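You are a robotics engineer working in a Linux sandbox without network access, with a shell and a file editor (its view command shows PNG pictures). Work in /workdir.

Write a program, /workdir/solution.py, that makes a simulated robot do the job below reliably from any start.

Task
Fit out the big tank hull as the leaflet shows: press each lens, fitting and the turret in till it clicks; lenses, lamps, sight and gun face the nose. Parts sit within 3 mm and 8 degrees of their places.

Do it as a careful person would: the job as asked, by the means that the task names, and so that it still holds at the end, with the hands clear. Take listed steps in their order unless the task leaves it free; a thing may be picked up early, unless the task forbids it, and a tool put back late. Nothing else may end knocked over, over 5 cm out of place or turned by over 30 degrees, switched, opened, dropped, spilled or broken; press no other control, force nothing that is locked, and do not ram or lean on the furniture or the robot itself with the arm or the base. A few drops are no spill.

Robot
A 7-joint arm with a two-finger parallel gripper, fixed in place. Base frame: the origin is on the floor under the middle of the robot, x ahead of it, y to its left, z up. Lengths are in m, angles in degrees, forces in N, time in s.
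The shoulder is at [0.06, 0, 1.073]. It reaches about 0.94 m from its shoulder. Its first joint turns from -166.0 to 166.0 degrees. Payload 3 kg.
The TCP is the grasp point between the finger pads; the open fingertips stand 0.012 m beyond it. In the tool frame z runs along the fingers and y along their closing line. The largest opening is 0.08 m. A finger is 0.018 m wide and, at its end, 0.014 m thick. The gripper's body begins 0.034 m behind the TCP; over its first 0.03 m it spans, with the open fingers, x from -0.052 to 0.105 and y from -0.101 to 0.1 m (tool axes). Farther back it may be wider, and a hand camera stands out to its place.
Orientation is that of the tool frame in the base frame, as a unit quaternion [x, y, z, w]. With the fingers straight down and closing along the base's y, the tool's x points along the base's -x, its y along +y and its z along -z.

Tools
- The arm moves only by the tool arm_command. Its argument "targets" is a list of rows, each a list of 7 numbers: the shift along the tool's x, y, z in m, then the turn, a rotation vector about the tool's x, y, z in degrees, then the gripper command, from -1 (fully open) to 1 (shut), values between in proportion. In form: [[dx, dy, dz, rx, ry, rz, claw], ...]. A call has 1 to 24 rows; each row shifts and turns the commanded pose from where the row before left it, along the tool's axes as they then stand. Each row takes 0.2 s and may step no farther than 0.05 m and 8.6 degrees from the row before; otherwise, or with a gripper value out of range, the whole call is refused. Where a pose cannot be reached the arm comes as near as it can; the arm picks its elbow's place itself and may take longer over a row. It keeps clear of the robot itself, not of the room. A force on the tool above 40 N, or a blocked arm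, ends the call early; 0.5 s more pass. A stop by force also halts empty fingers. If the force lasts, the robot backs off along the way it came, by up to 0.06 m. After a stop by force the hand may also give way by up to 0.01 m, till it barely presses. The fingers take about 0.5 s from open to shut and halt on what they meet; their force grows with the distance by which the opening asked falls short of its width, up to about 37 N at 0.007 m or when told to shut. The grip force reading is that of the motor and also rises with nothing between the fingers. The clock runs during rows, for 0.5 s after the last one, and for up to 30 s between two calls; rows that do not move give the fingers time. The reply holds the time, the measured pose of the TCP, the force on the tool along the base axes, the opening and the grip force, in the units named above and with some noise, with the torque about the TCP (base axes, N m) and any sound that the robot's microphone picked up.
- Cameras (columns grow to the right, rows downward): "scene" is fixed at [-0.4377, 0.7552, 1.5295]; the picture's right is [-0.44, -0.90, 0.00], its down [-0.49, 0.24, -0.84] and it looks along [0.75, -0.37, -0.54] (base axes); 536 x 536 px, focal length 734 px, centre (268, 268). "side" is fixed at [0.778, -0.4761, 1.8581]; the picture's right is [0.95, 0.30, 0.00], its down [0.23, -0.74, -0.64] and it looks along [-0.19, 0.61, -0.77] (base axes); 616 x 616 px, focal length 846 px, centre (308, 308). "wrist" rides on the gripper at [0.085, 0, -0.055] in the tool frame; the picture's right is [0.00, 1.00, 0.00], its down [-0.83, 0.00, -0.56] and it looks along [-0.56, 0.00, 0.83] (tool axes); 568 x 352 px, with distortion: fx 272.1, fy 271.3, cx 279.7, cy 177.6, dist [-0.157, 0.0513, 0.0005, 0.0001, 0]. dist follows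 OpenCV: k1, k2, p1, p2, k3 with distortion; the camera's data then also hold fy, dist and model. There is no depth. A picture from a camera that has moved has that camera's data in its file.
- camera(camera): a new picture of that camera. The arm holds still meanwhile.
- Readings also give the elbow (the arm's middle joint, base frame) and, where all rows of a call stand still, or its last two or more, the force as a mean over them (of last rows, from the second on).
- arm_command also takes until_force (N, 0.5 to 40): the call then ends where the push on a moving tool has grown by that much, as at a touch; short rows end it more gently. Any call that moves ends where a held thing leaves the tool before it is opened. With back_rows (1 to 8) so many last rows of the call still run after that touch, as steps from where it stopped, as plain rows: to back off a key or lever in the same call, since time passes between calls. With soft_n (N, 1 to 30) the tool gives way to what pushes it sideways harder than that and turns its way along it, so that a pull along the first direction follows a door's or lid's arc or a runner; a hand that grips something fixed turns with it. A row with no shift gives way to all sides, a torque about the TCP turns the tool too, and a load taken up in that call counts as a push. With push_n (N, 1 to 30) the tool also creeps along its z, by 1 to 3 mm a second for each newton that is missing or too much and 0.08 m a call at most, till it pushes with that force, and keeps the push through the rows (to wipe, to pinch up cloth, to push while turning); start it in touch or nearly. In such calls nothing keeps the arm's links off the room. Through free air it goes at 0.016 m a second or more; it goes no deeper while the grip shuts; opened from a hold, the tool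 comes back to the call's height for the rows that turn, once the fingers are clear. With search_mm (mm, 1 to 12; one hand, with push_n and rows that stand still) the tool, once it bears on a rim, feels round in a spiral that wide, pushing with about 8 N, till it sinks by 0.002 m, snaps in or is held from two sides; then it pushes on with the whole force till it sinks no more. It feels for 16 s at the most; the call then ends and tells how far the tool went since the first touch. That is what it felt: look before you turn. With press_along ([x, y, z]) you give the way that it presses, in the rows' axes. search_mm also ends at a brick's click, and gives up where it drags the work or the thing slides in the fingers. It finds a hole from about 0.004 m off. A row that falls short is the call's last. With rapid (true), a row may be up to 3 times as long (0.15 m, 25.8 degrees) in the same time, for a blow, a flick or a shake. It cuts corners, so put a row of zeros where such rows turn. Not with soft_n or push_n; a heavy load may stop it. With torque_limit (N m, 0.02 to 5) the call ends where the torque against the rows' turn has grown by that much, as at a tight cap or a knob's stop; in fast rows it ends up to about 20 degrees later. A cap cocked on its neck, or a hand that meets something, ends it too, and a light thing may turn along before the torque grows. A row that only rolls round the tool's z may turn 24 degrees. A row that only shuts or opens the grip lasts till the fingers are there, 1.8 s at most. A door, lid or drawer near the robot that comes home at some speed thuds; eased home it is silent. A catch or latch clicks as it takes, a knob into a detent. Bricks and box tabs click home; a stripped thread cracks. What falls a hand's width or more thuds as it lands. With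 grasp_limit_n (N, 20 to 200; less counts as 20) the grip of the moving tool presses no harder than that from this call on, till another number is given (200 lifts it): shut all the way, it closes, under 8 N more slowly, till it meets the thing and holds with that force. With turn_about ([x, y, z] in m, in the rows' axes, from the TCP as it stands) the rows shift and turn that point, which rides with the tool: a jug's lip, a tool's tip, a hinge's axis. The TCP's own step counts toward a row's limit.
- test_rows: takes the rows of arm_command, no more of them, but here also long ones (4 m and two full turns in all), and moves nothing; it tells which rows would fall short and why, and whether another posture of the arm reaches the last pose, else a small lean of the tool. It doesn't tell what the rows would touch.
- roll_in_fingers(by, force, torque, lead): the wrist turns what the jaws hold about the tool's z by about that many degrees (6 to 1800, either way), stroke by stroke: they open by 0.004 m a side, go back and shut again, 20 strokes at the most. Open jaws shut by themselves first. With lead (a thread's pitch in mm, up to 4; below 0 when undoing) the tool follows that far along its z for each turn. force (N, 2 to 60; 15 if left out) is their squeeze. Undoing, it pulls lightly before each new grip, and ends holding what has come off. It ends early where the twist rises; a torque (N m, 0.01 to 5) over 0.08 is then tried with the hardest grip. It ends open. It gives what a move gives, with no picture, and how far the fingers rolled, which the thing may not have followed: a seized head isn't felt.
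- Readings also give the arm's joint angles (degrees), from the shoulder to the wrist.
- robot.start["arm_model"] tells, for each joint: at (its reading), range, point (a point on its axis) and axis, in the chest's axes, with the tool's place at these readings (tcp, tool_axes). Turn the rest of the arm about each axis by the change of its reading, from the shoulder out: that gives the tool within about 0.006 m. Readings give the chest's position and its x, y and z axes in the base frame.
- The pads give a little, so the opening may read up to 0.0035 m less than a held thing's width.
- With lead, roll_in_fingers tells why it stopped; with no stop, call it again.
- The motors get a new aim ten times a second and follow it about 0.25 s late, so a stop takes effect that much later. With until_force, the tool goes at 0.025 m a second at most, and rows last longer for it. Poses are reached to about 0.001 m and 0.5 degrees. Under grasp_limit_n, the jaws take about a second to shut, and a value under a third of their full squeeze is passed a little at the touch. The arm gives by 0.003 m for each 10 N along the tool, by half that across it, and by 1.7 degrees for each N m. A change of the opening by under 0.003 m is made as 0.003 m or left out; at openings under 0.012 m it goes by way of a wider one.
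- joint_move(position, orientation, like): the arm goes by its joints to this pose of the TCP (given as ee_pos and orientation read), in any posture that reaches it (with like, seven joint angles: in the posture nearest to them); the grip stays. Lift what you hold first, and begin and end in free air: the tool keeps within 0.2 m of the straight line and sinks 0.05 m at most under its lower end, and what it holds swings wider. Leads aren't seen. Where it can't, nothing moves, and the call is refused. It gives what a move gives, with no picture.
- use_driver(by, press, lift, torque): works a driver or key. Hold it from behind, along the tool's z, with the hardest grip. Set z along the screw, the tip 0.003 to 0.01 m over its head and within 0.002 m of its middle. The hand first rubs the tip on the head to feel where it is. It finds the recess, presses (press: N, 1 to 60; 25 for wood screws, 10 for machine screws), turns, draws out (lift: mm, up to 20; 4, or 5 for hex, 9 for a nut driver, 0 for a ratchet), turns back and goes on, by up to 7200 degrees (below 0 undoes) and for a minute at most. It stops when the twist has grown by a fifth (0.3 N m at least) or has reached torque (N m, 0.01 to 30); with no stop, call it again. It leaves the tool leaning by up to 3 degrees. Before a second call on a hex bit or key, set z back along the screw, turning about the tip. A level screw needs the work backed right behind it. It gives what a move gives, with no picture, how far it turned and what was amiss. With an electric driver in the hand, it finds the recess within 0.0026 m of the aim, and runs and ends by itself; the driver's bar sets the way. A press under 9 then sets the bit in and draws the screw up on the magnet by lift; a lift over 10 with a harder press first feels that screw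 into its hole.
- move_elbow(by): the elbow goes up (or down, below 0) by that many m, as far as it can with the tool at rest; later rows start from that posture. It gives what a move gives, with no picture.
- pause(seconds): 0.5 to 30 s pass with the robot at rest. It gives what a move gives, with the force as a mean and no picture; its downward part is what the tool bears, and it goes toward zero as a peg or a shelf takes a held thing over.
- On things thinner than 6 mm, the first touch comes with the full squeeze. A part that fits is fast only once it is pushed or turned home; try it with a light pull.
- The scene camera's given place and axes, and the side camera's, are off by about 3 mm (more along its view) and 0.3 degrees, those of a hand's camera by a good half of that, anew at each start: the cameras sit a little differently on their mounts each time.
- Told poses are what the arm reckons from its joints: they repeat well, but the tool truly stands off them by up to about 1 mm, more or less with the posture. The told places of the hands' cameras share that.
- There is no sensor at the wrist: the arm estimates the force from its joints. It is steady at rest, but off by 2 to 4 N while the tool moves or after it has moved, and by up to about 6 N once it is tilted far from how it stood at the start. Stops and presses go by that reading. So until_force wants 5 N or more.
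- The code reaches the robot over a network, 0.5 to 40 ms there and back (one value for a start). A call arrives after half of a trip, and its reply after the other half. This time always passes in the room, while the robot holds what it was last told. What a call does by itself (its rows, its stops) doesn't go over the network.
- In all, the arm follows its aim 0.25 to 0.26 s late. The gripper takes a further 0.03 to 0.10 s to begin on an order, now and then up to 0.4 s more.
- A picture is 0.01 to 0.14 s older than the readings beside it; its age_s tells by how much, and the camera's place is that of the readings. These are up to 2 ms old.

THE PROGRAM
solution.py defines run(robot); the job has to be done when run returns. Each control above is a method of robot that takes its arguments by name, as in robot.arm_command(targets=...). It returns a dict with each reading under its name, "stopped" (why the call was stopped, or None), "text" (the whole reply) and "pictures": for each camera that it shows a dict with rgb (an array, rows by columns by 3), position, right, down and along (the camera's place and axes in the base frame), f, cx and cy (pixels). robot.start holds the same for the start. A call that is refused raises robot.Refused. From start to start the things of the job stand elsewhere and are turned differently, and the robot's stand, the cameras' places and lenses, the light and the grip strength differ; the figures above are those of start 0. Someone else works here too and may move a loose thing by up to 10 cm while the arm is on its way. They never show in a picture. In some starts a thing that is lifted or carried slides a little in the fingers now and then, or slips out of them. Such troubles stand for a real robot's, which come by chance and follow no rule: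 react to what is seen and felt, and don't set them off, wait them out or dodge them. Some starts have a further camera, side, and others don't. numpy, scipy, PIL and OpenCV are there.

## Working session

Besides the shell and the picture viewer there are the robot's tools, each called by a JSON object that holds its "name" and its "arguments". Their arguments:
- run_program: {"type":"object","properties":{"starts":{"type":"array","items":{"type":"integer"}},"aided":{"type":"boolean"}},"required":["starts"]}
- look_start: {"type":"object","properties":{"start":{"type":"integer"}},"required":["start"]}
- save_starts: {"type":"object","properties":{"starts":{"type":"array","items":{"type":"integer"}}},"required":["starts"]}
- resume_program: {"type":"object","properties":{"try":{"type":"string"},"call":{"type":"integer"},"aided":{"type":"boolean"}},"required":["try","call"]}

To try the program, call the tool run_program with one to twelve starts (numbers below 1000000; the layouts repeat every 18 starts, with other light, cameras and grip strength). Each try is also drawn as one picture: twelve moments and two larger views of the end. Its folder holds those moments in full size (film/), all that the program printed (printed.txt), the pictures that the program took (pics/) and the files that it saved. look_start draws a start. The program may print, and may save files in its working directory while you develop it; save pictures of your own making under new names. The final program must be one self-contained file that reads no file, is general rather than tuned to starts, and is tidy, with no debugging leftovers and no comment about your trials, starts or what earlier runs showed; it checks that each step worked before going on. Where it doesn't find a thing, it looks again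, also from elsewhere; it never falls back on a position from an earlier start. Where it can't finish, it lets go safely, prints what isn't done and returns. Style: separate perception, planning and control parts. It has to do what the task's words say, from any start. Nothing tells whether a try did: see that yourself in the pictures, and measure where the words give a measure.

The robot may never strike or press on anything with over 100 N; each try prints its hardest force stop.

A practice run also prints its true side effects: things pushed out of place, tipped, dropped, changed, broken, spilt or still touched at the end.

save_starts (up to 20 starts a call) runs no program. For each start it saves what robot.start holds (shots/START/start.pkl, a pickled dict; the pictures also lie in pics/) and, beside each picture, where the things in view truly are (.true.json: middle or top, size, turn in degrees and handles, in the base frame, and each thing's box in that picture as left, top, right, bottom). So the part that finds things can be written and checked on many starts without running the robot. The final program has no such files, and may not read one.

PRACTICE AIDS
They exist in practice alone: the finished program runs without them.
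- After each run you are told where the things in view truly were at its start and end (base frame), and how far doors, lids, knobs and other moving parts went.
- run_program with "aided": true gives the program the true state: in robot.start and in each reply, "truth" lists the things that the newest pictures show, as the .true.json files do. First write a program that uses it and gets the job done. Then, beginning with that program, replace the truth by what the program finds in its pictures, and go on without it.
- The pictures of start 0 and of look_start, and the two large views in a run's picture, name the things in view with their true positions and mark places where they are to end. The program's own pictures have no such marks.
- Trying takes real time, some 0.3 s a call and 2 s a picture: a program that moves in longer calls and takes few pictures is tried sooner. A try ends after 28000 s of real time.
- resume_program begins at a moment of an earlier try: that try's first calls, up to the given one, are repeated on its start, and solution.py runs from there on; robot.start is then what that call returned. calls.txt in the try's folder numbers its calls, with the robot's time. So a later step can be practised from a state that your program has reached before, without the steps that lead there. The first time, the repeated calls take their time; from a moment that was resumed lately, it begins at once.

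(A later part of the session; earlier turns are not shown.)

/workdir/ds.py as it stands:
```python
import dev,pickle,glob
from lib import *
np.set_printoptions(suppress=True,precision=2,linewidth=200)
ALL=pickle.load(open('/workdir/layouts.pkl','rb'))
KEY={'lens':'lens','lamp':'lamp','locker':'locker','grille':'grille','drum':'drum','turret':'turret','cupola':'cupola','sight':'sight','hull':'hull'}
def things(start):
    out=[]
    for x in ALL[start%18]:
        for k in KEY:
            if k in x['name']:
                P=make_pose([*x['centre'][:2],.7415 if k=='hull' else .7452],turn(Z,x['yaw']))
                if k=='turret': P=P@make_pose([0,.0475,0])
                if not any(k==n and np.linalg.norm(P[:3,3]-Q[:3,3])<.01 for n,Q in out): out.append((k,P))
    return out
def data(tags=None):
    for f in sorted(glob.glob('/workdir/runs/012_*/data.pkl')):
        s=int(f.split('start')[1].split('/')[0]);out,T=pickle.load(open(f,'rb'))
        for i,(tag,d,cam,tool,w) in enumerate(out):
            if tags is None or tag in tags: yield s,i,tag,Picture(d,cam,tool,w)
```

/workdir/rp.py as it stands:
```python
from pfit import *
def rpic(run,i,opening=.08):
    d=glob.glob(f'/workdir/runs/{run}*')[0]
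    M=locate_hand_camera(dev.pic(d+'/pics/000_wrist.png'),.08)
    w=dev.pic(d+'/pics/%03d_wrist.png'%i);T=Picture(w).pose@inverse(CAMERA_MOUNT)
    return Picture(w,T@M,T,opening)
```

```bash
cd /workdir; cat src/50_plan.py src/60_arm.py
```

```text
# ======================================================================== planning

class Reach:
    """What the arm can reach with its elbow up, from the lengths of its links."""

    def __init__(self, start):
        model = start["arm_model"]
        points, tcp = np.array(model["point"]), np.array(model["tcp"])
        self.shoulder = points[0] + start["chest position"]
        self.upper_arm = np.linalg.norm(points[3] - points[0])
        self.forearm = np.linalg.norm(points[5] - points[3])
        self.hand = float((tcp - points[5]) @ model["axis"][6])
        self.offset = float(np.linalg.norm(np.cross(tcp - points[5], model["axis"][6])))
        self.roll_range = model["range"][6]

    def bearing(self, point):
        return heading(point - self.shoulder)

    def radius(self, point):
        return float(np.linalg.norm((point - self.shoulder)[:2]))

    def roll(self, tool):
        """The angle of the last joint at this tool pose."""
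        middle = np.mean(self.roll_range)
        return wrap(self.bearing(tool[:3, 3]) - tool_yaw(tool) - middle) + middle

    def posture(self, tool):
        """How much of the arm's length is to spare, and the angle between forearm and fingers."""
        along = tool[:3, 2]
        wrist = tool[:3, 3] - self.hand * along - self.shoulder
        wrist -= self.offset * unit(wrist - (wrist @ along) * along)
        span = np.linalg.norm(wrist)
        cosine = (self.forearm ** 2 + span ** 2 - self.upper_arm ** 2) / (2 * self.forearm * span)
        forearm = turn(unit(np.cross(Z, wrist)), np.degrees(np.arccos(np.clip(cosine, -1, 1)))) @ unit(wrist)
        outward = np.sign(np.cross(along, forearm) @ np.cross(wrist, Z))
        return self.upper_arm + self.forearm - span, outward * np.degrees(np.arccos(np.clip(forearm @ along, -1, 1)))


def tool_yaw(tool):
    """Where the hand camera would look, were the tool set upright by the shortest way."""
    x, y = tool[:3, 0], tool[:3, 1]
    return heading([y[1] - x[0], -y[0] - x[1]])


def sweep(reach, start, goal):
    """Poses between start and goal, on an arc round the shoulder, turning the way that the last joint allows."""
    swing = wrap(reach.bearing(goal[:3, 3]) - reach.bearing(start[:3, 3]))
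    twist = swing + reach.roll(start) - reach.roll(goal)
    foot = make_pose(reach.shoulder)

    def swung(pose, about_shoulder, about_itself):
        place = apply(foot @ make_pose(rotation=turn(Z, about_shoulder)) @ inverse(foot), pose[:3, 3])
        return make_pose(place, turn(Z, about_itself) @ pose[:3, :3])

    unswung = swung(goal, -swing, -twist)
    count = int(np.ceil(max(abs(twist) / 7.5, difference(start, goal)[0] / 0.04, 1)))
    return [swung(between(start, unswung, i / count), swing * i / count, twist * i / count) for i in range(1, count)]


def box_surface(x, y, z, step):
    """Points (m) on the faces of a box given in mm."""
    ticks = [np.linspace(a, b, max(2, int(abs(b - a) / step) + 2)) for a, b in (x, y, z)]
    points = np.stack(np.meshgrid(*ticks), axis=-1).reshape(-1, 3)
    return points[np.any((points == points.min(axis=0)) | (points == points.max(axis=0)), axis=1)] * MM


FINGERTIP = 12 * MM
FINGER = np.concatenate([box_surface((-9, 9), (0, 14), (-6, 12), 4), box_surface((-10, 10), (0, 20), (-14, -6), 7),
                         box_surface((-11, 11), (0, 27), (-34, -14), 7)])
HAND = np.concatenate([box_surface((-19, 19), (-100, 100), (-35, -34), 7), box_surface((-26, 26), (-101, 101), (-56, -55), 12),
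                       box_surface((-32, 32), (-101, 101), (-100, -80), 30),
                       box_surface((-52, -28), (-20, 20), (-90, -45), 12), box_surface((72, 105), (-17, 17), (-90, -50), 12),
                       box_surface((80, 96), (-17, 17), (-46, -45), 8), box_surface((-50, 50), (-50, 50), (-300, -100), 100)])


def finger_points(opening):
    one = FINGER + Y * opening / 2
    return np.concatenate([one, one * [1, -1, 1]])


def floor_under(pose):
    return make_pose(pose[:3, 3]), np.array([-0.1, -0.1, -0.02]), np.array([0.1, 0.1, 0.0])


@dataclass(eq=False)
class Transfer:
    """How a part is taken and where it is brought."""
    hold: Hold
    grasp: np.ndarray       # the tool's pose in the part's frame
    turn: np.ndarray        # which of its like poses the part takes at the goal
    taking: float           # the opening before the grasp
    leaving: float          # the opening after it
    cost: float


@dataclass(eq=False)
class Load:
    """A part in the fingers."""
    kind: Kind
    held: np.ndarray        # its pose in the tool frame
    width: float

    def corners(self):
        return apply(self.held, self.kind.corners)

    def tool_for(self, pose):
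        return pose @ inverse(self.held)


class Planner:
    LEANS = (0, 7, 14, 20, 26, 31, -7, -14, -20, -26, -31)
    SIDE_LEANS = (0, 5, 10, 14, -5, -10, -14)

    def __init__(self, reach, bench):
        self.reach, self.bench = reach, bench

    def past_back(self, tool):
        return self.bench.floor.past_back(apply(tool, HAND)) if self.bench.floor else -1.0

    def strain(self, tool):
        """A price for the pose: nearness to the arm's limits and to the leaflet. Infinite if out of reach."""
        spare, bend = self.reach.posture(tool)
        roll, (least, most) = self.reach.roll(tool), self.reach.roll_range
        roll_spare = min(roll - least, most - roll)
        if spare < 6 * MM or bend < 0 or roll_spare < 12:
            return np.inf
        return (0.8 * max(0.0, 25 - spare / MM) + 0.4 * max(0.0, 28 - bend) + 0.2 * max(0.0, 35 - roll_spare)
                + 0.5 * max(0.0, self.past_back(tool) / MM + 5))

    def pulled_in(self, tool, past_back=0.0):
        """The pose, brought toward the robot till it is in easy reach and clear of the leaflet."""
        inward = unit((self.reach.shoulder - tool[:3, 3]) * [1, 1, 0])
        for _ in range(60):
            if self.reach.posture(tool)[0] > 8 * MM and self.past_back(tool) <= past_back:
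                break
            tool = shifted(tool, 5 * MM * inward)
        return tool

    def lifted(self, tool, load=None):
        """The pose, raised till hand and load pass over everything on the bench."""
        points = np.concatenate([finger_points(0.06), HAND] + ([load.corners()] if load else []))
        top = self.bench.top() if self.bench.hull else USUAL_MAT_HEIGHT + 0.2
        return shifted(tool, Z * max(0.0, top + 0.012 - apply(tool, points)[:, 2].min()))

    def route(self, start, goal, load=None):
        """Poses that lead up, across and down to the goal."""
        up, over = self.lifted(start, load), self.lifted(goal, load)
        allowed = max(0.0, self.past_back(up), self.past_back(over))
        return [up] + [self.pulled_in(self.lifted(pose, load), allowed) for pose in sweep(self.reach, up, over)] + [over, goal]

    def view(self, target, height, swivel=0.0):
        """A tool pose from which the hand camera, this high over the mat, looks at the target."""
        floor = self.bench.floor
        yaw = swivel + (heading(floor.outward) if floor else self.reach.bearing(target))
        eye = np.array([*target[:2], floor.level if floor else USUAL_MAT_HEIGHT]) + height * (Z - 0.42 * turn(Z, yaw) @ X)
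        rotation = pointing_down(yaw)
        return self.pulled_in(make_pose(eye - rotation @ CAMERA_MOUNT[:3, 3], rotation), -0.01)

    def search_views(self, near=None):
        """Targets, heights and swivels of views that cover the mat, those near this place first."""
        floor, hull = self.bench.floor, self.bench.hull
        near = hull.place if near is None else near
        across = np.cross(Z, floor.outward)
        spots = [hull.place + a * across + b * floor.outward for a in np.arange(-0.36, 0.37, 0.18) for b in (-0.12, 0.0, 0.12)]
        spots.sort(key=lambda spot: np.linalg.norm(spot - near))
        return [(near, 0.22, 0.0)] + [(spot, 0.19, swivel) for swivel in (0.0, -70.0, 70.0) for spot in spots]

    def grasps(self, hold):
        """Tool poses in the part's frame, each with its lean."""
        for flip, lean in itertools.product((0, 180), self.SIDE_LEANS if hold.rolls else self.LEANS):
            yaw = heading(hold.axis) + 90 + flip
            if hold.rolls:
                rotation = pointing_down(yaw) @ turn(X, lean)
                back = hold.tip + FINGERTIP - hold.aim[2]
            else:
                rotation = pointing_down(yaw, lean)
                back = (hold.tip - (FINGER @ rotation[2]).min() - hold.aim[2]) / -rotation[2, 2]
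            yield make_pose(hold.aim - back * rotation[:, 2], rotation), abs(lean)

    def free_opening(self, tool, width, plays, margin, obstacles, room=1.5 * MM):
        """The widest opening, with one of these plays a side, at which the fingers keep the margin; or None."""
        hand = apply(tool, HAND)
        hand = hand[hand[:, 2] < self.bench.floor.level + 0.11]
        if len(hand) and (hand[:, 2].min() < self.bench.floor.level + 0.014 or gap(hand, obstacles, room) < room):
            return None
        for opening in (min(width + 2 * play * MM, 0.08) for play in plays):
            fingers = apply(tool, np.concatenate([finger_points(width), finger_points(opening)]))
            if gap(fingers, obstacles, margin) >= margin:
                return opening
        return None

    def transfer(self, part, goal, pressing=True, start=None):
        """The cheapest way to bring the part, from where it is or from start, to the goal in one grasp; or None."""
        start = part.pose if start is None else start
        obstacles = self.bench.obstacles(but=part)
        turns = part.kind.turns if pressing else (0,)
        options = []
        for hold in (hold for hold in HOLDS[part.kind.name] if hold.presses or not pressing):
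            for grasp, lean in self.grasps(hold):
                taking = hold.price + 0.35 * lean + self.strain(start @ grasp)
                for turned in (make_pose(rotation=turn(Z, angle)) for angle in turns[::1 + len(turns) // 12]):
                    if np.isfinite(taking):
                        twist = abs(self.reach.roll(goal @ turned @ grasp)) + abs(self.reach.roll(start @ grasp))
                        options.append((taking + self.strain(goal @ turned @ grasp) + 0.02 * twist, hold, grasp, turned))
        loosely_in = shifted(goal, 1.5 * MM * Z)
        options = sorted((option for option in options if np.isfinite(option[0])), key=lambda option: option[0])
        for room, (cost, hold, grasp, turned) in itertools.product((4 * MM, 1.5 * MM), options):
            taking = self.free_opening(start @ grasp, hold.width, (8, 5, 3), 1.5 * MM, obstacles + [floor_under(start)], room)
            leaving = taking and self.free_opening(loosely_in @ turned @ grasp, hold.width, (1.5,), 0.2 * MM, obstacles, room)
            if leaving:
                return Transfer(hold, grasp, turned, taking, leaving, cost)
        return None

    def thumb(self, slot):
        """The tool's pose with the shut fingertips on top of the part in this slot, or None."""
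        seat, solid = self.bench.seat(slot), slot.kind.solids[0]
        top = apply(seat, solid[solid[:, 2] > solid[:, 2].max() - 0.1 * MM].mean(axis=0) * [0, 0.5, 1])
        obstacles = [box for box in self.bench.obstacles() if gap(top[None], [box]) > 2 * MM]
        options = []
        for yaw, lean in itertools.product(heading(seat[:3, 1]) + np.arange(0, 360, 90), (0, 8, 16)):
            rotation = pointing_down(yaw, lean)
            tool = make_pose(top - rotation @ [9 * MM * (lean > 0), 0.0, FINGERTIP], rotation)
            if self.free_opening(tool, 0.0, (0,), 0.5 * MM, obstacles) is not None:
                options.append((self.strain(tool) + lean + 0.02 * abs(self.reach.roll(tool)), tool))
        cost, tool = min(options, key=lambda option: option[0], default=(np.inf, None))
        return tool if np.isfinite(cost) else None

    def free_places(self, part, twist):
        """Poses of the part, turned by the twist, on free flat floor in easy reach, the nearest first."""
        obstacles = self.bench.obstacles(but=part)
        points = np.concatenate([box_surface(*zip(low / MM, high / MM), 8) for _, low, high in part.boxes()])
        body = part.kind.solids[0]

        def price(place):
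            radius = self.reach.radius(place)
            return np.linalg.norm(place - part.place) + 3 * max(0.0, radius - 0.77, 0.52 - radius)

        for place in sorted(level_grid(part.place, 0.24, 0.02, part.place[2]).reshape(-1, 3), key=price):
            pose = make_pose(place, turn(Z, twist) @ part.pose[:3, :3])
            height = self.bench.floor.flat_height(apply(pose, body[body[:, 2] < 5 * MM]))
            if height is not None:
                pose[2, 3] = height
                if gap(apply(pose, body), obstacles) > 0.022 and gap(apply(pose, points), obstacles) > 6 * MM:
                    yield pose

    def staging(self, part, goal):
        """A place to set the part down, from which it can be brought to the goal, and the way there; or None."""
        plans = []
        for twist in (0, 45, -45):
            for pose in itertools.islice(self.free_places(part, twist), 0, 24, 2):
                second = self.transfer(part, goal, start=pose)
                first = second and self.transfer(part, pose, pressing=False)
                if first:
                    plans.append((first.cost + second.cost + 0.05 * abs(twist), pose, first))
                    break
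        return min(plans, key=lambda plan: plan[0])[1:] if plans else None


# ======================================================================== control

class Setback(Exception):
    """A step did not go as planned."""


class Arm:
    """The robot's arm, gripper, microphone and cameras."""

    ROW_SHIFT, ROW_TURN, ROWS = 0.045, 8.0, 24
    PRESS_STEP, PRESS_LIMIT = 1.6 * MM, 30.0
    YIELD = 0.1 * MM        # sideways step for each newton of side force while pressing

    def __init__(self, robot):
        self.robot = robot
        self.reach = Reach(robot.start)
        self.sounds = ""
        self._read(robot.start)
        self.want_opening(self.opening)
        self.mount = locate_hand_camera(robot.start["pictures"]["wrist"], self.opening)

    def _read(self, reply):
        self.tool = make_pose(reply["ee_pos"], Rotation.from_quat(reply["orientation"]).as_matrix())
        self.force = np.array(reply["contact_force"], float)
        self.opening = float(reply["opening"])
        self.stopped = reply.get("stopped")
        self.sounds += str(reply.get("heard") or "")
        self.joints = np.array(reply["joint angles"]); (self.stopped or reply.get("heard")) and log("  !", self.stopped, reply.get("heard"))

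    def _run(self, rows, **options):
        for first in range(0, len(rows), self.ROWS):
            targets = [[*map(float, row), self.claw] for row in rows[first:first + self.ROWS]]
            self._read(self.robot.arm_command(targets=targets, **options))
            if self.stopped:
                return False
        return True

    def heard(self, sound):
        """Whether this sound came since it was last asked for."""
        came, self.sounds = sound in self.sounds, self.sounds.replace(sound, "")
        return came

    def want_opening(self, opening):
        """The opening for the moves to come."""
        self.claw = float(np.clip(1.0 - opening / 0.04, -1.0, 1.0))

    def set_opening(self, opening):
        self.want_opening(opening)
        self._run([np.zeros(6)])

    def follow(self, poses, step=ROW_SHIFT, **options):
        """Go through the poses on straight lines; tells whether the arm got through without a stop."""
        rows, last = [], self.tool
        for goal in poses:
            distance, angle = difference(last, goal)
            count = int(np.ceil(max(distance / step, angle / self.ROW_TURN) - 1e-6))
            points = [last] + [between(last, goal, (i + 1) / count) for i in range(count)]
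            changes = [inverse(a) @ b for a, b in zip(points, points[1:])]
            rows += [[*change[:3, 3], *turn_vector(change[:3, :3])] for change in changes]
            last = goal
        return self._run(rows, **options)

    def move(self, *poses, step=ROW_SHIFT):
        if not self.follow(poses, step):
            raise Setback(f"a move was stopped: {self.stopped}")

    def settle_at(self, goal):
        """Take out what is left of the way to a goal that the tool is near."""
        if difference(self.tool, goal)[0] > 0.4 * MM:
            self.move(goal)

    def feel_toward(self, goal):
        """Go to the goal slowly and end at a touch; tells whether there was none."""
        return self.follow([goal], 4 * MM, until_force=7.0)

    def nudge(self, shift):
        return self._run([[*(shift @ self.tool[:3, :3]), 0.0, 0.0, 0.0]])

    def press(self, travel):
        """Push down step by step, giving way sideways, till a click or the limit; ease off; tells whether it clicked."""
        start, rest = self.tool[:3, 3], self.force
        asked, load, clicked = np.zeros(3), np.zeros(3), False
        self.heard("snap")
        while not clicked and np.linalg.norm(load) < self.PRESS_LIMIT and start[2] - self.tool[2, 3] < travel:
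            step = self.YIELD * load * [1, 1, 0] * (load[2] > 3.0) - self.PRESS_STEP * Z
            if not self.nudge(step):
                return self.heard("snap")
            asked, load, clicked = asked + step, self.force - rest, self.heard("snap")
            log("    p", asked * 1e3, (self.tool[:3, 3] - start) * 1e3, load, self.opening * 1e3)
        sprung = asked - (self.tool[:3, 3] - start)
        self.nudge(-sprung * max(0.0, 1.0 - 1.6 * MM / max(-sprung[2], 0.1 * MM)))
        log("    eased", (self.tool[:3, 3] - start) * 1e3, self.force - rest)
        return clicked

    def look(self):
        data = self.robot.camera(camera="wrist")["pictures"]["wrist"]
        return Picture(data, self.tool @ self.mount, self.tool, self.opening)

    def fixed_views(self):
        names = [name for name in self.robot.start["pictures"] if name != "wrist"]
        return [Picture(self.robot.camera(camera=name)["pictures"][name]) for name in names]
```

```bash
cd /workdir; cat src/70_job.py; cat devlog.py summ.py
```

```text
# ======================================================================== the job

def backed(tool, distance):
    return shifted(tool, -distance * tool[:3, 2])


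class Job:
    WIDE_VIEW, CLOSE_VIEW = 0.31, 0.19      # heights of the hand camera over the mat
    HOVER = 0.05
    ATTEMPTS = 8

    def __init__(self, robot):
        self.arm = Arm(robot)
        self.reach = self.arm.reach
        self.bench = Bench()
        self.plan = Planner(self.reach, self.bench)
        self.load = None

    # ---- looking

    def go(self, goal):
        self.arm.move(*self.plan.route(self.arm.tool, goal, self.load))

    def look_at(self, target, height, swivel=0.0):
        if not self.load:
            self.arm.want_opening(0.08)
        self.go(self.plan.view(target, height, swivel))
        return Paint(self.arm.look())

    def seek_hull(self, likely):
        """Look for the hull at the likely place, then all round the robot; returns the picture that shows it."""
        bench = self.bench
        bearing = 0.0 if likely is None else self.reach.bearing(likely)
        around = [self.reach.shoulder + turn(Z, bearing + angle) @ X * 0.68 for angle in (0, 20, -20, 45, -45, 70, -70, 95, -95)]
        for target in ([] if likely is None else [likely]) + around:
            paint = self.look_at(target, self.WIDE_VIEW)
            hiding = [Thing(self.load.kind, self.arm.tool @ self.load.held)] if self.load else []
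            hull = find_hull(paint, bench.floor.level if bench.floor else USUAL_MAT_HEIGHT, bench.fitted(), hiding)
            log("seek hull", hull and hull.merit, hull and hull.place, hull and heading(hull.pose[:3, 0]))
            if hull:
                bench.hull = hull
                return paint
        raise Setback("the hull was not found")

    def survey(self):
        """Find the hull, map the mat and list the parts on the trays."""
        bench = self.bench
        paints = [self.seek_hull(find_work_area(self.arm.fixed_views(), self.reach))]
        bearing = self.reach.bearing(bench.hull.place)
        across = bench.hull.pose[:3, 0]
        paints += [self.look_at(bench.hull.place + side * 0.22 * across, self.WIDE_VIEW) for side in (1, -1)]
        bench.follow_hull([paint.picture for paint in paints])
        bench.floor = Floor(paints, bench.hull, bearing)
        log("floor", "%.1f" % (bench.floor.level * 1e3), *bench.floor.trays)
        for tray in sorted(bench.floor.trays, key=lambda tray: tray @ across):
            for offset in (-0.06, 0.06):
                bench.take_stock(self.look_at(tray + offset * bench.floor.outward, self.CLOSE_VIEW))

    def search(self, kind, near=None):
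        """Look over the bench till a loose part of this kind shows."""
        bench = self.bench
        known = sum(part.kind is kind for part in bench.loose)
        for target, height, swivel in self.plan.search_views(near):
            bench.take_stock(self.look_at(target, height, swivel))
            if sum(part.kind is kind for part in bench.loose) > known:
                return
        raise Setback(f"no loose {kind.name} was found")

    # ---- handling

    def take(self, part, transfer):
        """Check the part from close by, grip it and lift it."""
        arm, expected = self.arm, part.pose
        arm.want_opening(transfer.taking)
        self.go(backed(part.pose @ transfer.grasp, self.HOVER))
        self.bench.take_stock(Paint(arm.look()), wanted=part)
        distance, angle = difference(expected, part.pose)
        log("  close look", part.merit, distance * 1e3, angle, part.place * 1e3, heading(part.pose[:3, 0]), arm.joints)
        if part not in self.bench.loose:
            if not any(other.kind is part.kind and np.linalg.norm(other.place - expected[:3, 3]) < 0.11 for other in self.bench.loose):
                self.search(part.kind, expected[:3, 3])
            raise Setback(f"the {part.kind.name} was not where it had been")
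        tool, width = part.pose @ transfer.grasp, transfer.hold.width
        if angle > 15 or not self.plan.free_opening(tool, transfer.taking, (0,), 0.0, self.bench.obstacles(but=part), 0.0):
            raise Setback(f"the {part.kind.name} needs another grasp")
        arm.move(backed(tool, 0.025))
        if arm.feel_toward(backed(tool, 0.6 * MM)):
            arm.settle_at(tool)
        elif difference(arm.tool, tool)[0] > 3 * MM:
            arm.move(backed(arm.tool, self.HOVER))
            raise Setback(f"the hand met something on its way to the {part.kind.name}")
        arm.set_opening(0.0)
        log("  gripped", arm.opening * 1e3, (inverse(tool) @ arm.tool)[:3, 3] * 1e3, turn_vector((inverse(tool) @ arm.tool)[:3, :3]), arm.force)
        if not -3.5 * MM < arm.opening - width < 1.0 * MM:
            self.let_go(transfer.taking)
            raise Setback(f"the grip on the {part.kind.name} was not right")
        miss = inverse(arm.tool) @ tool
        between_pads = make_pose(miss[:3, 3] * [1, 0, 1], turn(Y, turn_vector(miss[:3, :3])[1]))
        self.load = Load(part.kind, between_pads @ inverse(transfer.grasp), arm.opening)
        self.bench.loose.remove(part)
        arm.move(shifted(arm.tool, 0.012 * Z), step=6 * MM)

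    def let_go(self, opening):
        self.arm.set_opening(opening)
        self.load = None
        self.arm.move(backed(self.arm.tool, 0.024), step=8 * MM)

    def check_load(self, picture):
        """See whether the part still sits in the fingers as it did."""
        load = self.load
        if abs(self.arm.opening - load.width) > 2 * MM:
            raise Setback(f"the {load.kind.name} is no longer held as it was")
        slid = slid_in_fingers(Paint(picture), load.kind, load.held)
        if slid is not None:
            load.held = slid; log("  SLID")

    def set_down(self, pose, opening):
        arm, load = self.arm, self.load
        self.go(shifted(load.tool_for(pose), 0.02 * Z))
        self.check_load(arm.look())
        arm.move(shifted(load.tool_for(pose), 0.006 * Z))
        arm.follow([shifted(load.tool_for(pose), -0.003 * Z)], MM, until_force=5.0)
        self.bench.loose.append(Thing(load.kind, pose))
        self.let_go(opening)

    def line_up(self, slot, turned):
        """Bring the load over its slot by sight; returns the tool's pose with the part seated."""
        arm, bench, load = self.arm, self.bench, self.load
        for _ in range(4):
            expected = load.tool_for(bench.seat(slot) @ turned)
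            self.go(self.plan.lifted(expected, load))
            picture = arm.look()
            self.check_load(picture)
            if not bench.follow_hull([picture], [Thing(load.kind, arm.tool @ load.held)]):
                self.seek_hull(bench.hull.place)
                continue
            seated = load.tool_for(bench.seat(slot) @ turned)
            distance, angle = difference(expected, seated)
            log("  lined up", distance * 1e3, angle, arm.joints)
            if distance < 6 * MM and angle < 4.0:
                return seated
        raise Setback(f"the {load.kind.name} could not be lined up")

    def press_in(self, slot, transfer):
        """Press the load into its slot till it clicks, and let go of it."""
        arm = self.arm
        for _ in range(2):
            seated = self.line_up(slot, transfer.turn)
            mouth = shifted(seated, (slot.depth + 2 * MM) * Z)
            arm.move(shifted(mouth, 3 * MM * Z), step=0.01)
            arm.move(mouth)
            arm.heard("pop")
            clicked = arm.press(slot.depth + 5 * MM)
            log("  pressed", clicked, (arm.tool - seated)[:3, 3] * 1e3)
            if clicked or arm.tool[2, 3] < seated[2, 3] + 0.6 * slot.depth:
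                self.let_go(transfer.leaving)
                slot.filled = True
                if not clicked or arm.heard("pop"):
                    self.thumb_in(slot)
                return
        raise Setback(f"the {slot.kind.name} did not go in")

    def thumb_in(self, slot):
        """Press on a part that stands in its slot with the shut fingertips."""
        arm = self.arm
        self.go(self.plan.lifted(arm.tool))
        self.bench.follow_hull([arm.look()])
        tool = self.plan.thumb(slot)
        if tool is None:
            raise Setback(f"the {slot.kind.name} cannot be pressed from above")
        arm.set_opening(0.0)
        self.go(shifted(tool, 0.014 * Z))
        arm.move(shifted(tool, 0.008 * Z))
        clicked = arm.press(0.012)
        log("  THUMB", clicked, (arm.tool - tool)[:3, 3] * 1e3)
        arm.move(shifted(arm.tool, 0.015 * Z))

    def fit_one(self, kind):
        """Bring the farthest loose part of this kind into the nearest free slot, or a step nearer to that."""
        bench = self.bench
        if not bench.candidates(kind):
            self.search(kind)
        part = max(bench.candidates(kind), key=lambda part: self.reach.radius(part.place))
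        slot = min(bench.free_slots(kind), key=lambda slot: np.linalg.norm(bench.seat(slot)[:3, 3] - part.place))
        transfer = self.plan.transfer(part, bench.seat(slot))
        log(kind.name, part.place * 1e3, transfer and (round(transfer.cost), transfer.hold.width, round(difference(transfer.grasp, make_pose(rotation=pointing_down(tool_yaw(transfer.grasp))))[1])))
        if transfer:
            self.take(part, transfer)
            self.press_in(slot, transfer)
            return
        staging = self.plan.staging(part, bench.seat(slot))
        if not staging:
            bench.take_stock(self.look_at(part.place, self.CLOSE_VIEW), wanted=part)
            raise Setback(f"no grasp suits the {kind.name}")
        pose, transfer = staging
        log("  staging", pose[:3, 3] * 1e3, transfer.hold.width)
        self.take(part, transfer)
        self.set_down(pose, transfer.leaving)

    def run(self):
        bench = self.bench
        self.survey()
        for kind in dict.fromkeys(slot.kind for slot in bench.slots):
            for _ in range(self.ATTEMPTS):
                if not bench.free_slots(kind):
                    break
                try:
                    self.fit_one(kind)
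                except Setback as setback:
                    print("Setback:", setback); log("SETBACK", setback)
                    if self.load:
                        self.arm.look()
                        return
        self.look_at(bench.hull.place, self.CLOSE_VIEW + 0.03)
        print("missing:", [slot.kind.name for slot in bench.slots if not slot.filled])


def run(robot):
    Job(robot).run()


def log(*a):
    def f(x):
        if isinstance(x,(float,np.floating)): return '%.3g'%x
        if isinstance(x,np.ndarray): return '['+' '.join('%.1f'%v if abs(x).max()>1.5 else '%.3f'%v for v in x.ravel())+']'
        return str(x)
    with open('log.txt','a') as o: o.write(' '.join(map(f,a))+'\n')
import sys,re,glob
num=lambda l:[float(x) for x in re.findall(r'-?\d+\.?\d*(?:e-?\d+)?',l)]
for f in sorted(glob.glob('runs/%s*/log.txt'%sys.argv[1])):
    out=[];last=None;kind=''
    for l in open(f):
        t=l.split()
        if l.startswith('floor'): out.append('z'+t[1])
        elif re.match(r'[a-z]+ \[',l): kind=t[0][:3]
        elif l.startswith('    p'): last=num(l)
        elif t[0]=='pressed':
            v=num(l);F=sum(x*x for x in last[6:9])**.5
            if t[1]=='False' or F>25 or max(map(abs,v))>1.2: out.append('%s %s F%.0f (%.1f %.1f %.1f)'%(kind,t[1][0],F,*v))
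        elif t[0]=='inhand':
            v=num(l)
            if v[-2]<.5 or (v[-3]>1.8 and v[-1]>v[-2]): out.append('%s inhand m%.1f %.2f/%.2f (%.1f %.1f %.0f)'%(kind,v[-3],v[-2],v[-1],v[10],v[12],v[14]))
        elif t[0]=='hull' and (float(t[1])<.68 or max(map(abs,num(l)[2:]))>2.5): out.append(kind+' '+l.strip())
        elif t[0] in('THUMB','SLID','SETBACK','staging') or (t[0]=='!' and 'snap' not in l and 'as much as was asked' not in l) or (t[0]=='seek' and kind): out.append(kind+' '+(t[0] if t[0]=='staging' else l.strip()[:70]))
    print(f.split('/')[1][4:],' | '.join(out))
```

```bash
cd /workdir; cat src/25_colours.py | head -100; cat err.py hz.py; ls runs | tail -30
```

```text
# ======================================================================== perception: colours and painted models

# For each material: log(red/green), log(blue/green) and log(lightness) against the fingers' grey, then their spreads.
MATERIALS = {
    "tray": ((-0.36, 0.56, -0.40), (0.12, 0.12, 0.35)),
    "navy": ((-0.55, 0.65, -1.20), (0.25, 0.22, 0.22)),
    "foil": ((-1.20, 0.25, -0.50), (0.20, 0.30, 0.35)),
    "mat": ((-0.30, -0.18, -0.80), (0.06, 0.06, 0.50)),
    "olive": ((-0.13, -0.28, -0.95), (0.06, 0.09, 0.50)),
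    "tan": ((0.09, -0.26, -0.40), (0.05, 0.08, 0.50)),
    "dark": ((0.02, -0.03, -1.45), (0.09, 0.10, 0.50)),
    "shade": ((-0.12, 0.22, -1.40), (0.12, 0.15, 0.35)),
    "white": ((0.01, -0.03, 0.15), (0.06, 0.07, 0.30)),
    "yellow": ((0.20, -0.75, 0.00), (0.10, 0.20, 0.30)),
    "red": ((0.72, -0.10, -0.80), (0.20, 0.20, 0.50)),
    "other": ((0.00, 0.00, -0.50), (0.60, 0.60, 1.20))}


def log_colour(rgb):
    red, green, blue = np.moveaxis(np.maximum(rgb, 0.0) + 4.0, -1, 0)
    return np.stack([np.log(red / green), np.log(blue / green), np.log((red + green + blue) / 3)], axis=-1)


def reference_grey(picture):
    """The fingers' grey: seen directly by the hand camera, else judged from the white of table and walls."""
    if picture.tool is None:
        colours = log_colour(picture.rgb[::4, ::4]).reshape(-1, 3)
        return np.median(colours[colours[:, 2] >= np.percentile(colours[:, 2], 75)], axis=0) - [0.01, -0.03, 0.35]
    spots = [(10 * MM, side * (picture.opening / 2 + y * MM), z * MM)
             for side in (1, -1) for y, z in ((16, -16), (18, -20), (19, -24))]
    return log_colour(np.median(picture.colours(picture.project(apply(picture.tool, spots))), axis=0))


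class Paint:
    """For each pixel of a picture, how likely it shows each material."""

    def __init__(self, picture):
        self.picture = picture
        colour = log_colour(cv2.GaussianBlur(picture.rgb, (0, 0), 0.6)) - reference_grey(picture)
        colour[..., 0] = np.maximum(colour[..., 0], -1.2)
        odds = np.stack([np.exp(-0.5 * (((colour - mean) / spread) ** 2).sum(axis=-1)) / np.prod(spread) + 1e-12
                         for mean, spread in MATERIALS.values()])
        self.shares = dict(zip(MATERIALS, (odds / odds.sum(axis=0)).astype(np.float32)))
        self.open_view = np.ones(colour.shape[:2], np.float32)
        if picture.tool is not None:
            for low, high in finger_boxes(picture.opening):
                corners = picture.project(apply(picture.tool, box_corners(*zip(low, high))))
                cv2.fillConvexPoly(self.open_view, cv2.convexHull(np.rint(corners).astype(np.int32)), 0.0)

    def of(self, materials):
        return sum((self.shares[name] for name in materials.split()), np.float32(0)) * self.open_view

    def at(self, materials, points):
        """The materials' share where the points show; zero outside the picture."""
        pixels = self.picture.project(points)
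        columns, rows = np.moveaxis(np.clip(np.rint(pixels).astype(int), 0, self.picture.size - 1), -1, 0)
        return self.of(materials)[rows, columns] * self.picture.inside(pixels, 0)


class Patch:
    """A square of the picture round a point, coarsely sampled, on which a painted model is tried out."""

    SLACK, MARK_WEIGHT = 10, 2.0

    def __init__(self, paint, kind, point):
        self.picture, self.kind = paint.picture, kind
        self.cells = int(2.3 * kind.radius / kind.grain) + 8
        self.middle = self.picture.project(point)
        around = self.picture.project(point + kind.grain * np.concatenate([np.eye(3), -np.eye(3)]))
        self.cell = np.linalg.norm(around - self.middle, axis=1).max()
        side = self.cells + 2 * self.SLACK
        warp = np.column_stack([self.cell * np.eye(2), self.middle - self.cell * (side - 1) / 2])

        def sample(image):
            soft = cv2.GaussianBlur(image, (0, 0), 0.4 * self.cell) if self.cell > 1.5 else image
            return cv2.warpAffine(soft, warp, (side, side), flags=cv2.INTER_LINEAR | cv2.WARP_INVERSE_MAP)

        own, maybe, seen = sample(paint.of(kind.own)), sample(paint.of(kind.maybe)), sample(paint.open_view)
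        mark = sample(paint.of(kind.mark[0])) if kind.mark else np.zeros_like(own)
        self.gains = np.dstack([own + 0.1 * maybe, mark])
        self.costs = np.dstack([seen - 0.8 * maybe, seen, np.maximum(own, sample(paint.of("dark shade"))), mark])

    def _draw(self, pose, shapes):
        mask = np.zeros((2 * self.cells, 2 * self.cells), np.uint8)
        for corners in shapes:
            cells = (self.picture.project(apply(pose, corners)) - self.middle) / self.cell
            outline = cv2.convexHull(np.rint(16 * (2 * cells + self.cells - 0.5)).astype(np.int32))
            cv2.fillConvexPoly(mask, outline, 255, shift=4)
        return cv2.resize(mask, None, fx=0.5, fy=0.5, interpolation=cv2.INTER_AREA).astype(np.float32) / 255

    def overlaps(self, pose):
        """How well the posed model covers its materials, and nothing else (0 to 1), for each shift in cells."""
        body, mark = self._draw(pose, self.kind.solids), self._draw(pose, [])
        if self.kind.mark_facing(pose, self.picture.eye) > 0:
            mark = np.minimum(self._draw(pose, [self.kind.mark[1]]), body)
        near = cv2.dilate(body, np.ones((11, 11)))
        plain, marked = body - mark, self.MARK_WEIGHT * mark
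        ring, unmarked = near - cv2.dilate(body, np.ones((3, 3))), self.MARK_WEIGHT * near - marked
from ds import *
import sys,re
num=lambda l:[float(x) for x in re.findall(r'-?\d+\.?\d*(?:e-?\d+)?',l)]
for f in sorted(glob.glob('runs/%s*/log.txt'%sys.argv[1])):
    s=int(f.split('start')[1].split('/')[0]);T=things(s);out=[]
    M=locate_hand_camera(dev.pic(f.replace('log.txt','pics/000_wrist.png')),.08);D=M@inverse(CAMERA_MOUNT)
    w=dev.pic(f.replace('log.txt','pics/000_wrist.png'))
    for l in open(f):
        if re.match(r'[a-z]+ \[',l): kind=l.split()[0]
        if 'close look' in l:
            v=num(l);p=np.array(v[3:6])*MM
            d,P=min(((np.linalg.norm(P[:2,3]-p[:2]),P) for k,P in T if k==kind),key=lambda x:x[0])
            if d<.006:
                e=turn(Z,-heading(p-[.06,0,0]))@(p-P[:3,3])*1e3;out.append('%s(%.1f %.1f)'%(kind[:3],e[0],e[1]))
    print(s,'z%.1f'%v[5],'f%.0f'%w['f'],'mount',(M-CAMERA_MOUNT)[:3,3]*1e3,turn_vector(D[:3,:3]),' '.join(out))
from rp import *
import sys,re
num=lambda l:[float(x) for x in re.findall(r'-?\d+\.?\d*(?:e-?\d+)?',l)]
for f in sorted(glob.glob('runs/%s*/log.txt'%sys.argv[1])):
    z=None;zs=[]
    for l in open(f):
        if l.startswith('floor'): z=num(l)[0]
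        if l.startswith('  hull') and z and float(l.split()[1])>.6: z+=num(l)[4];zs.append(z)
    print(f.split('/')[1],'mean %.1f sd %.1f'%(np.mean(zs),np.std(zs)),np.round(np.array(zs)-740,1))
004_start8
005_start8
006_start3
006_start6
009_start8
010_start8
011_start8
012_start18
012_start19
012_start20
012_start21
012_start22
012_start23
012_start24
012_start25
012_start26
012_start27
012_start28
012_start33
013_start40
014_start36
015_start37
015_start38
015_start41
015_start43
015_start46
016_start29
016_start40
016_start43
016_start46
```

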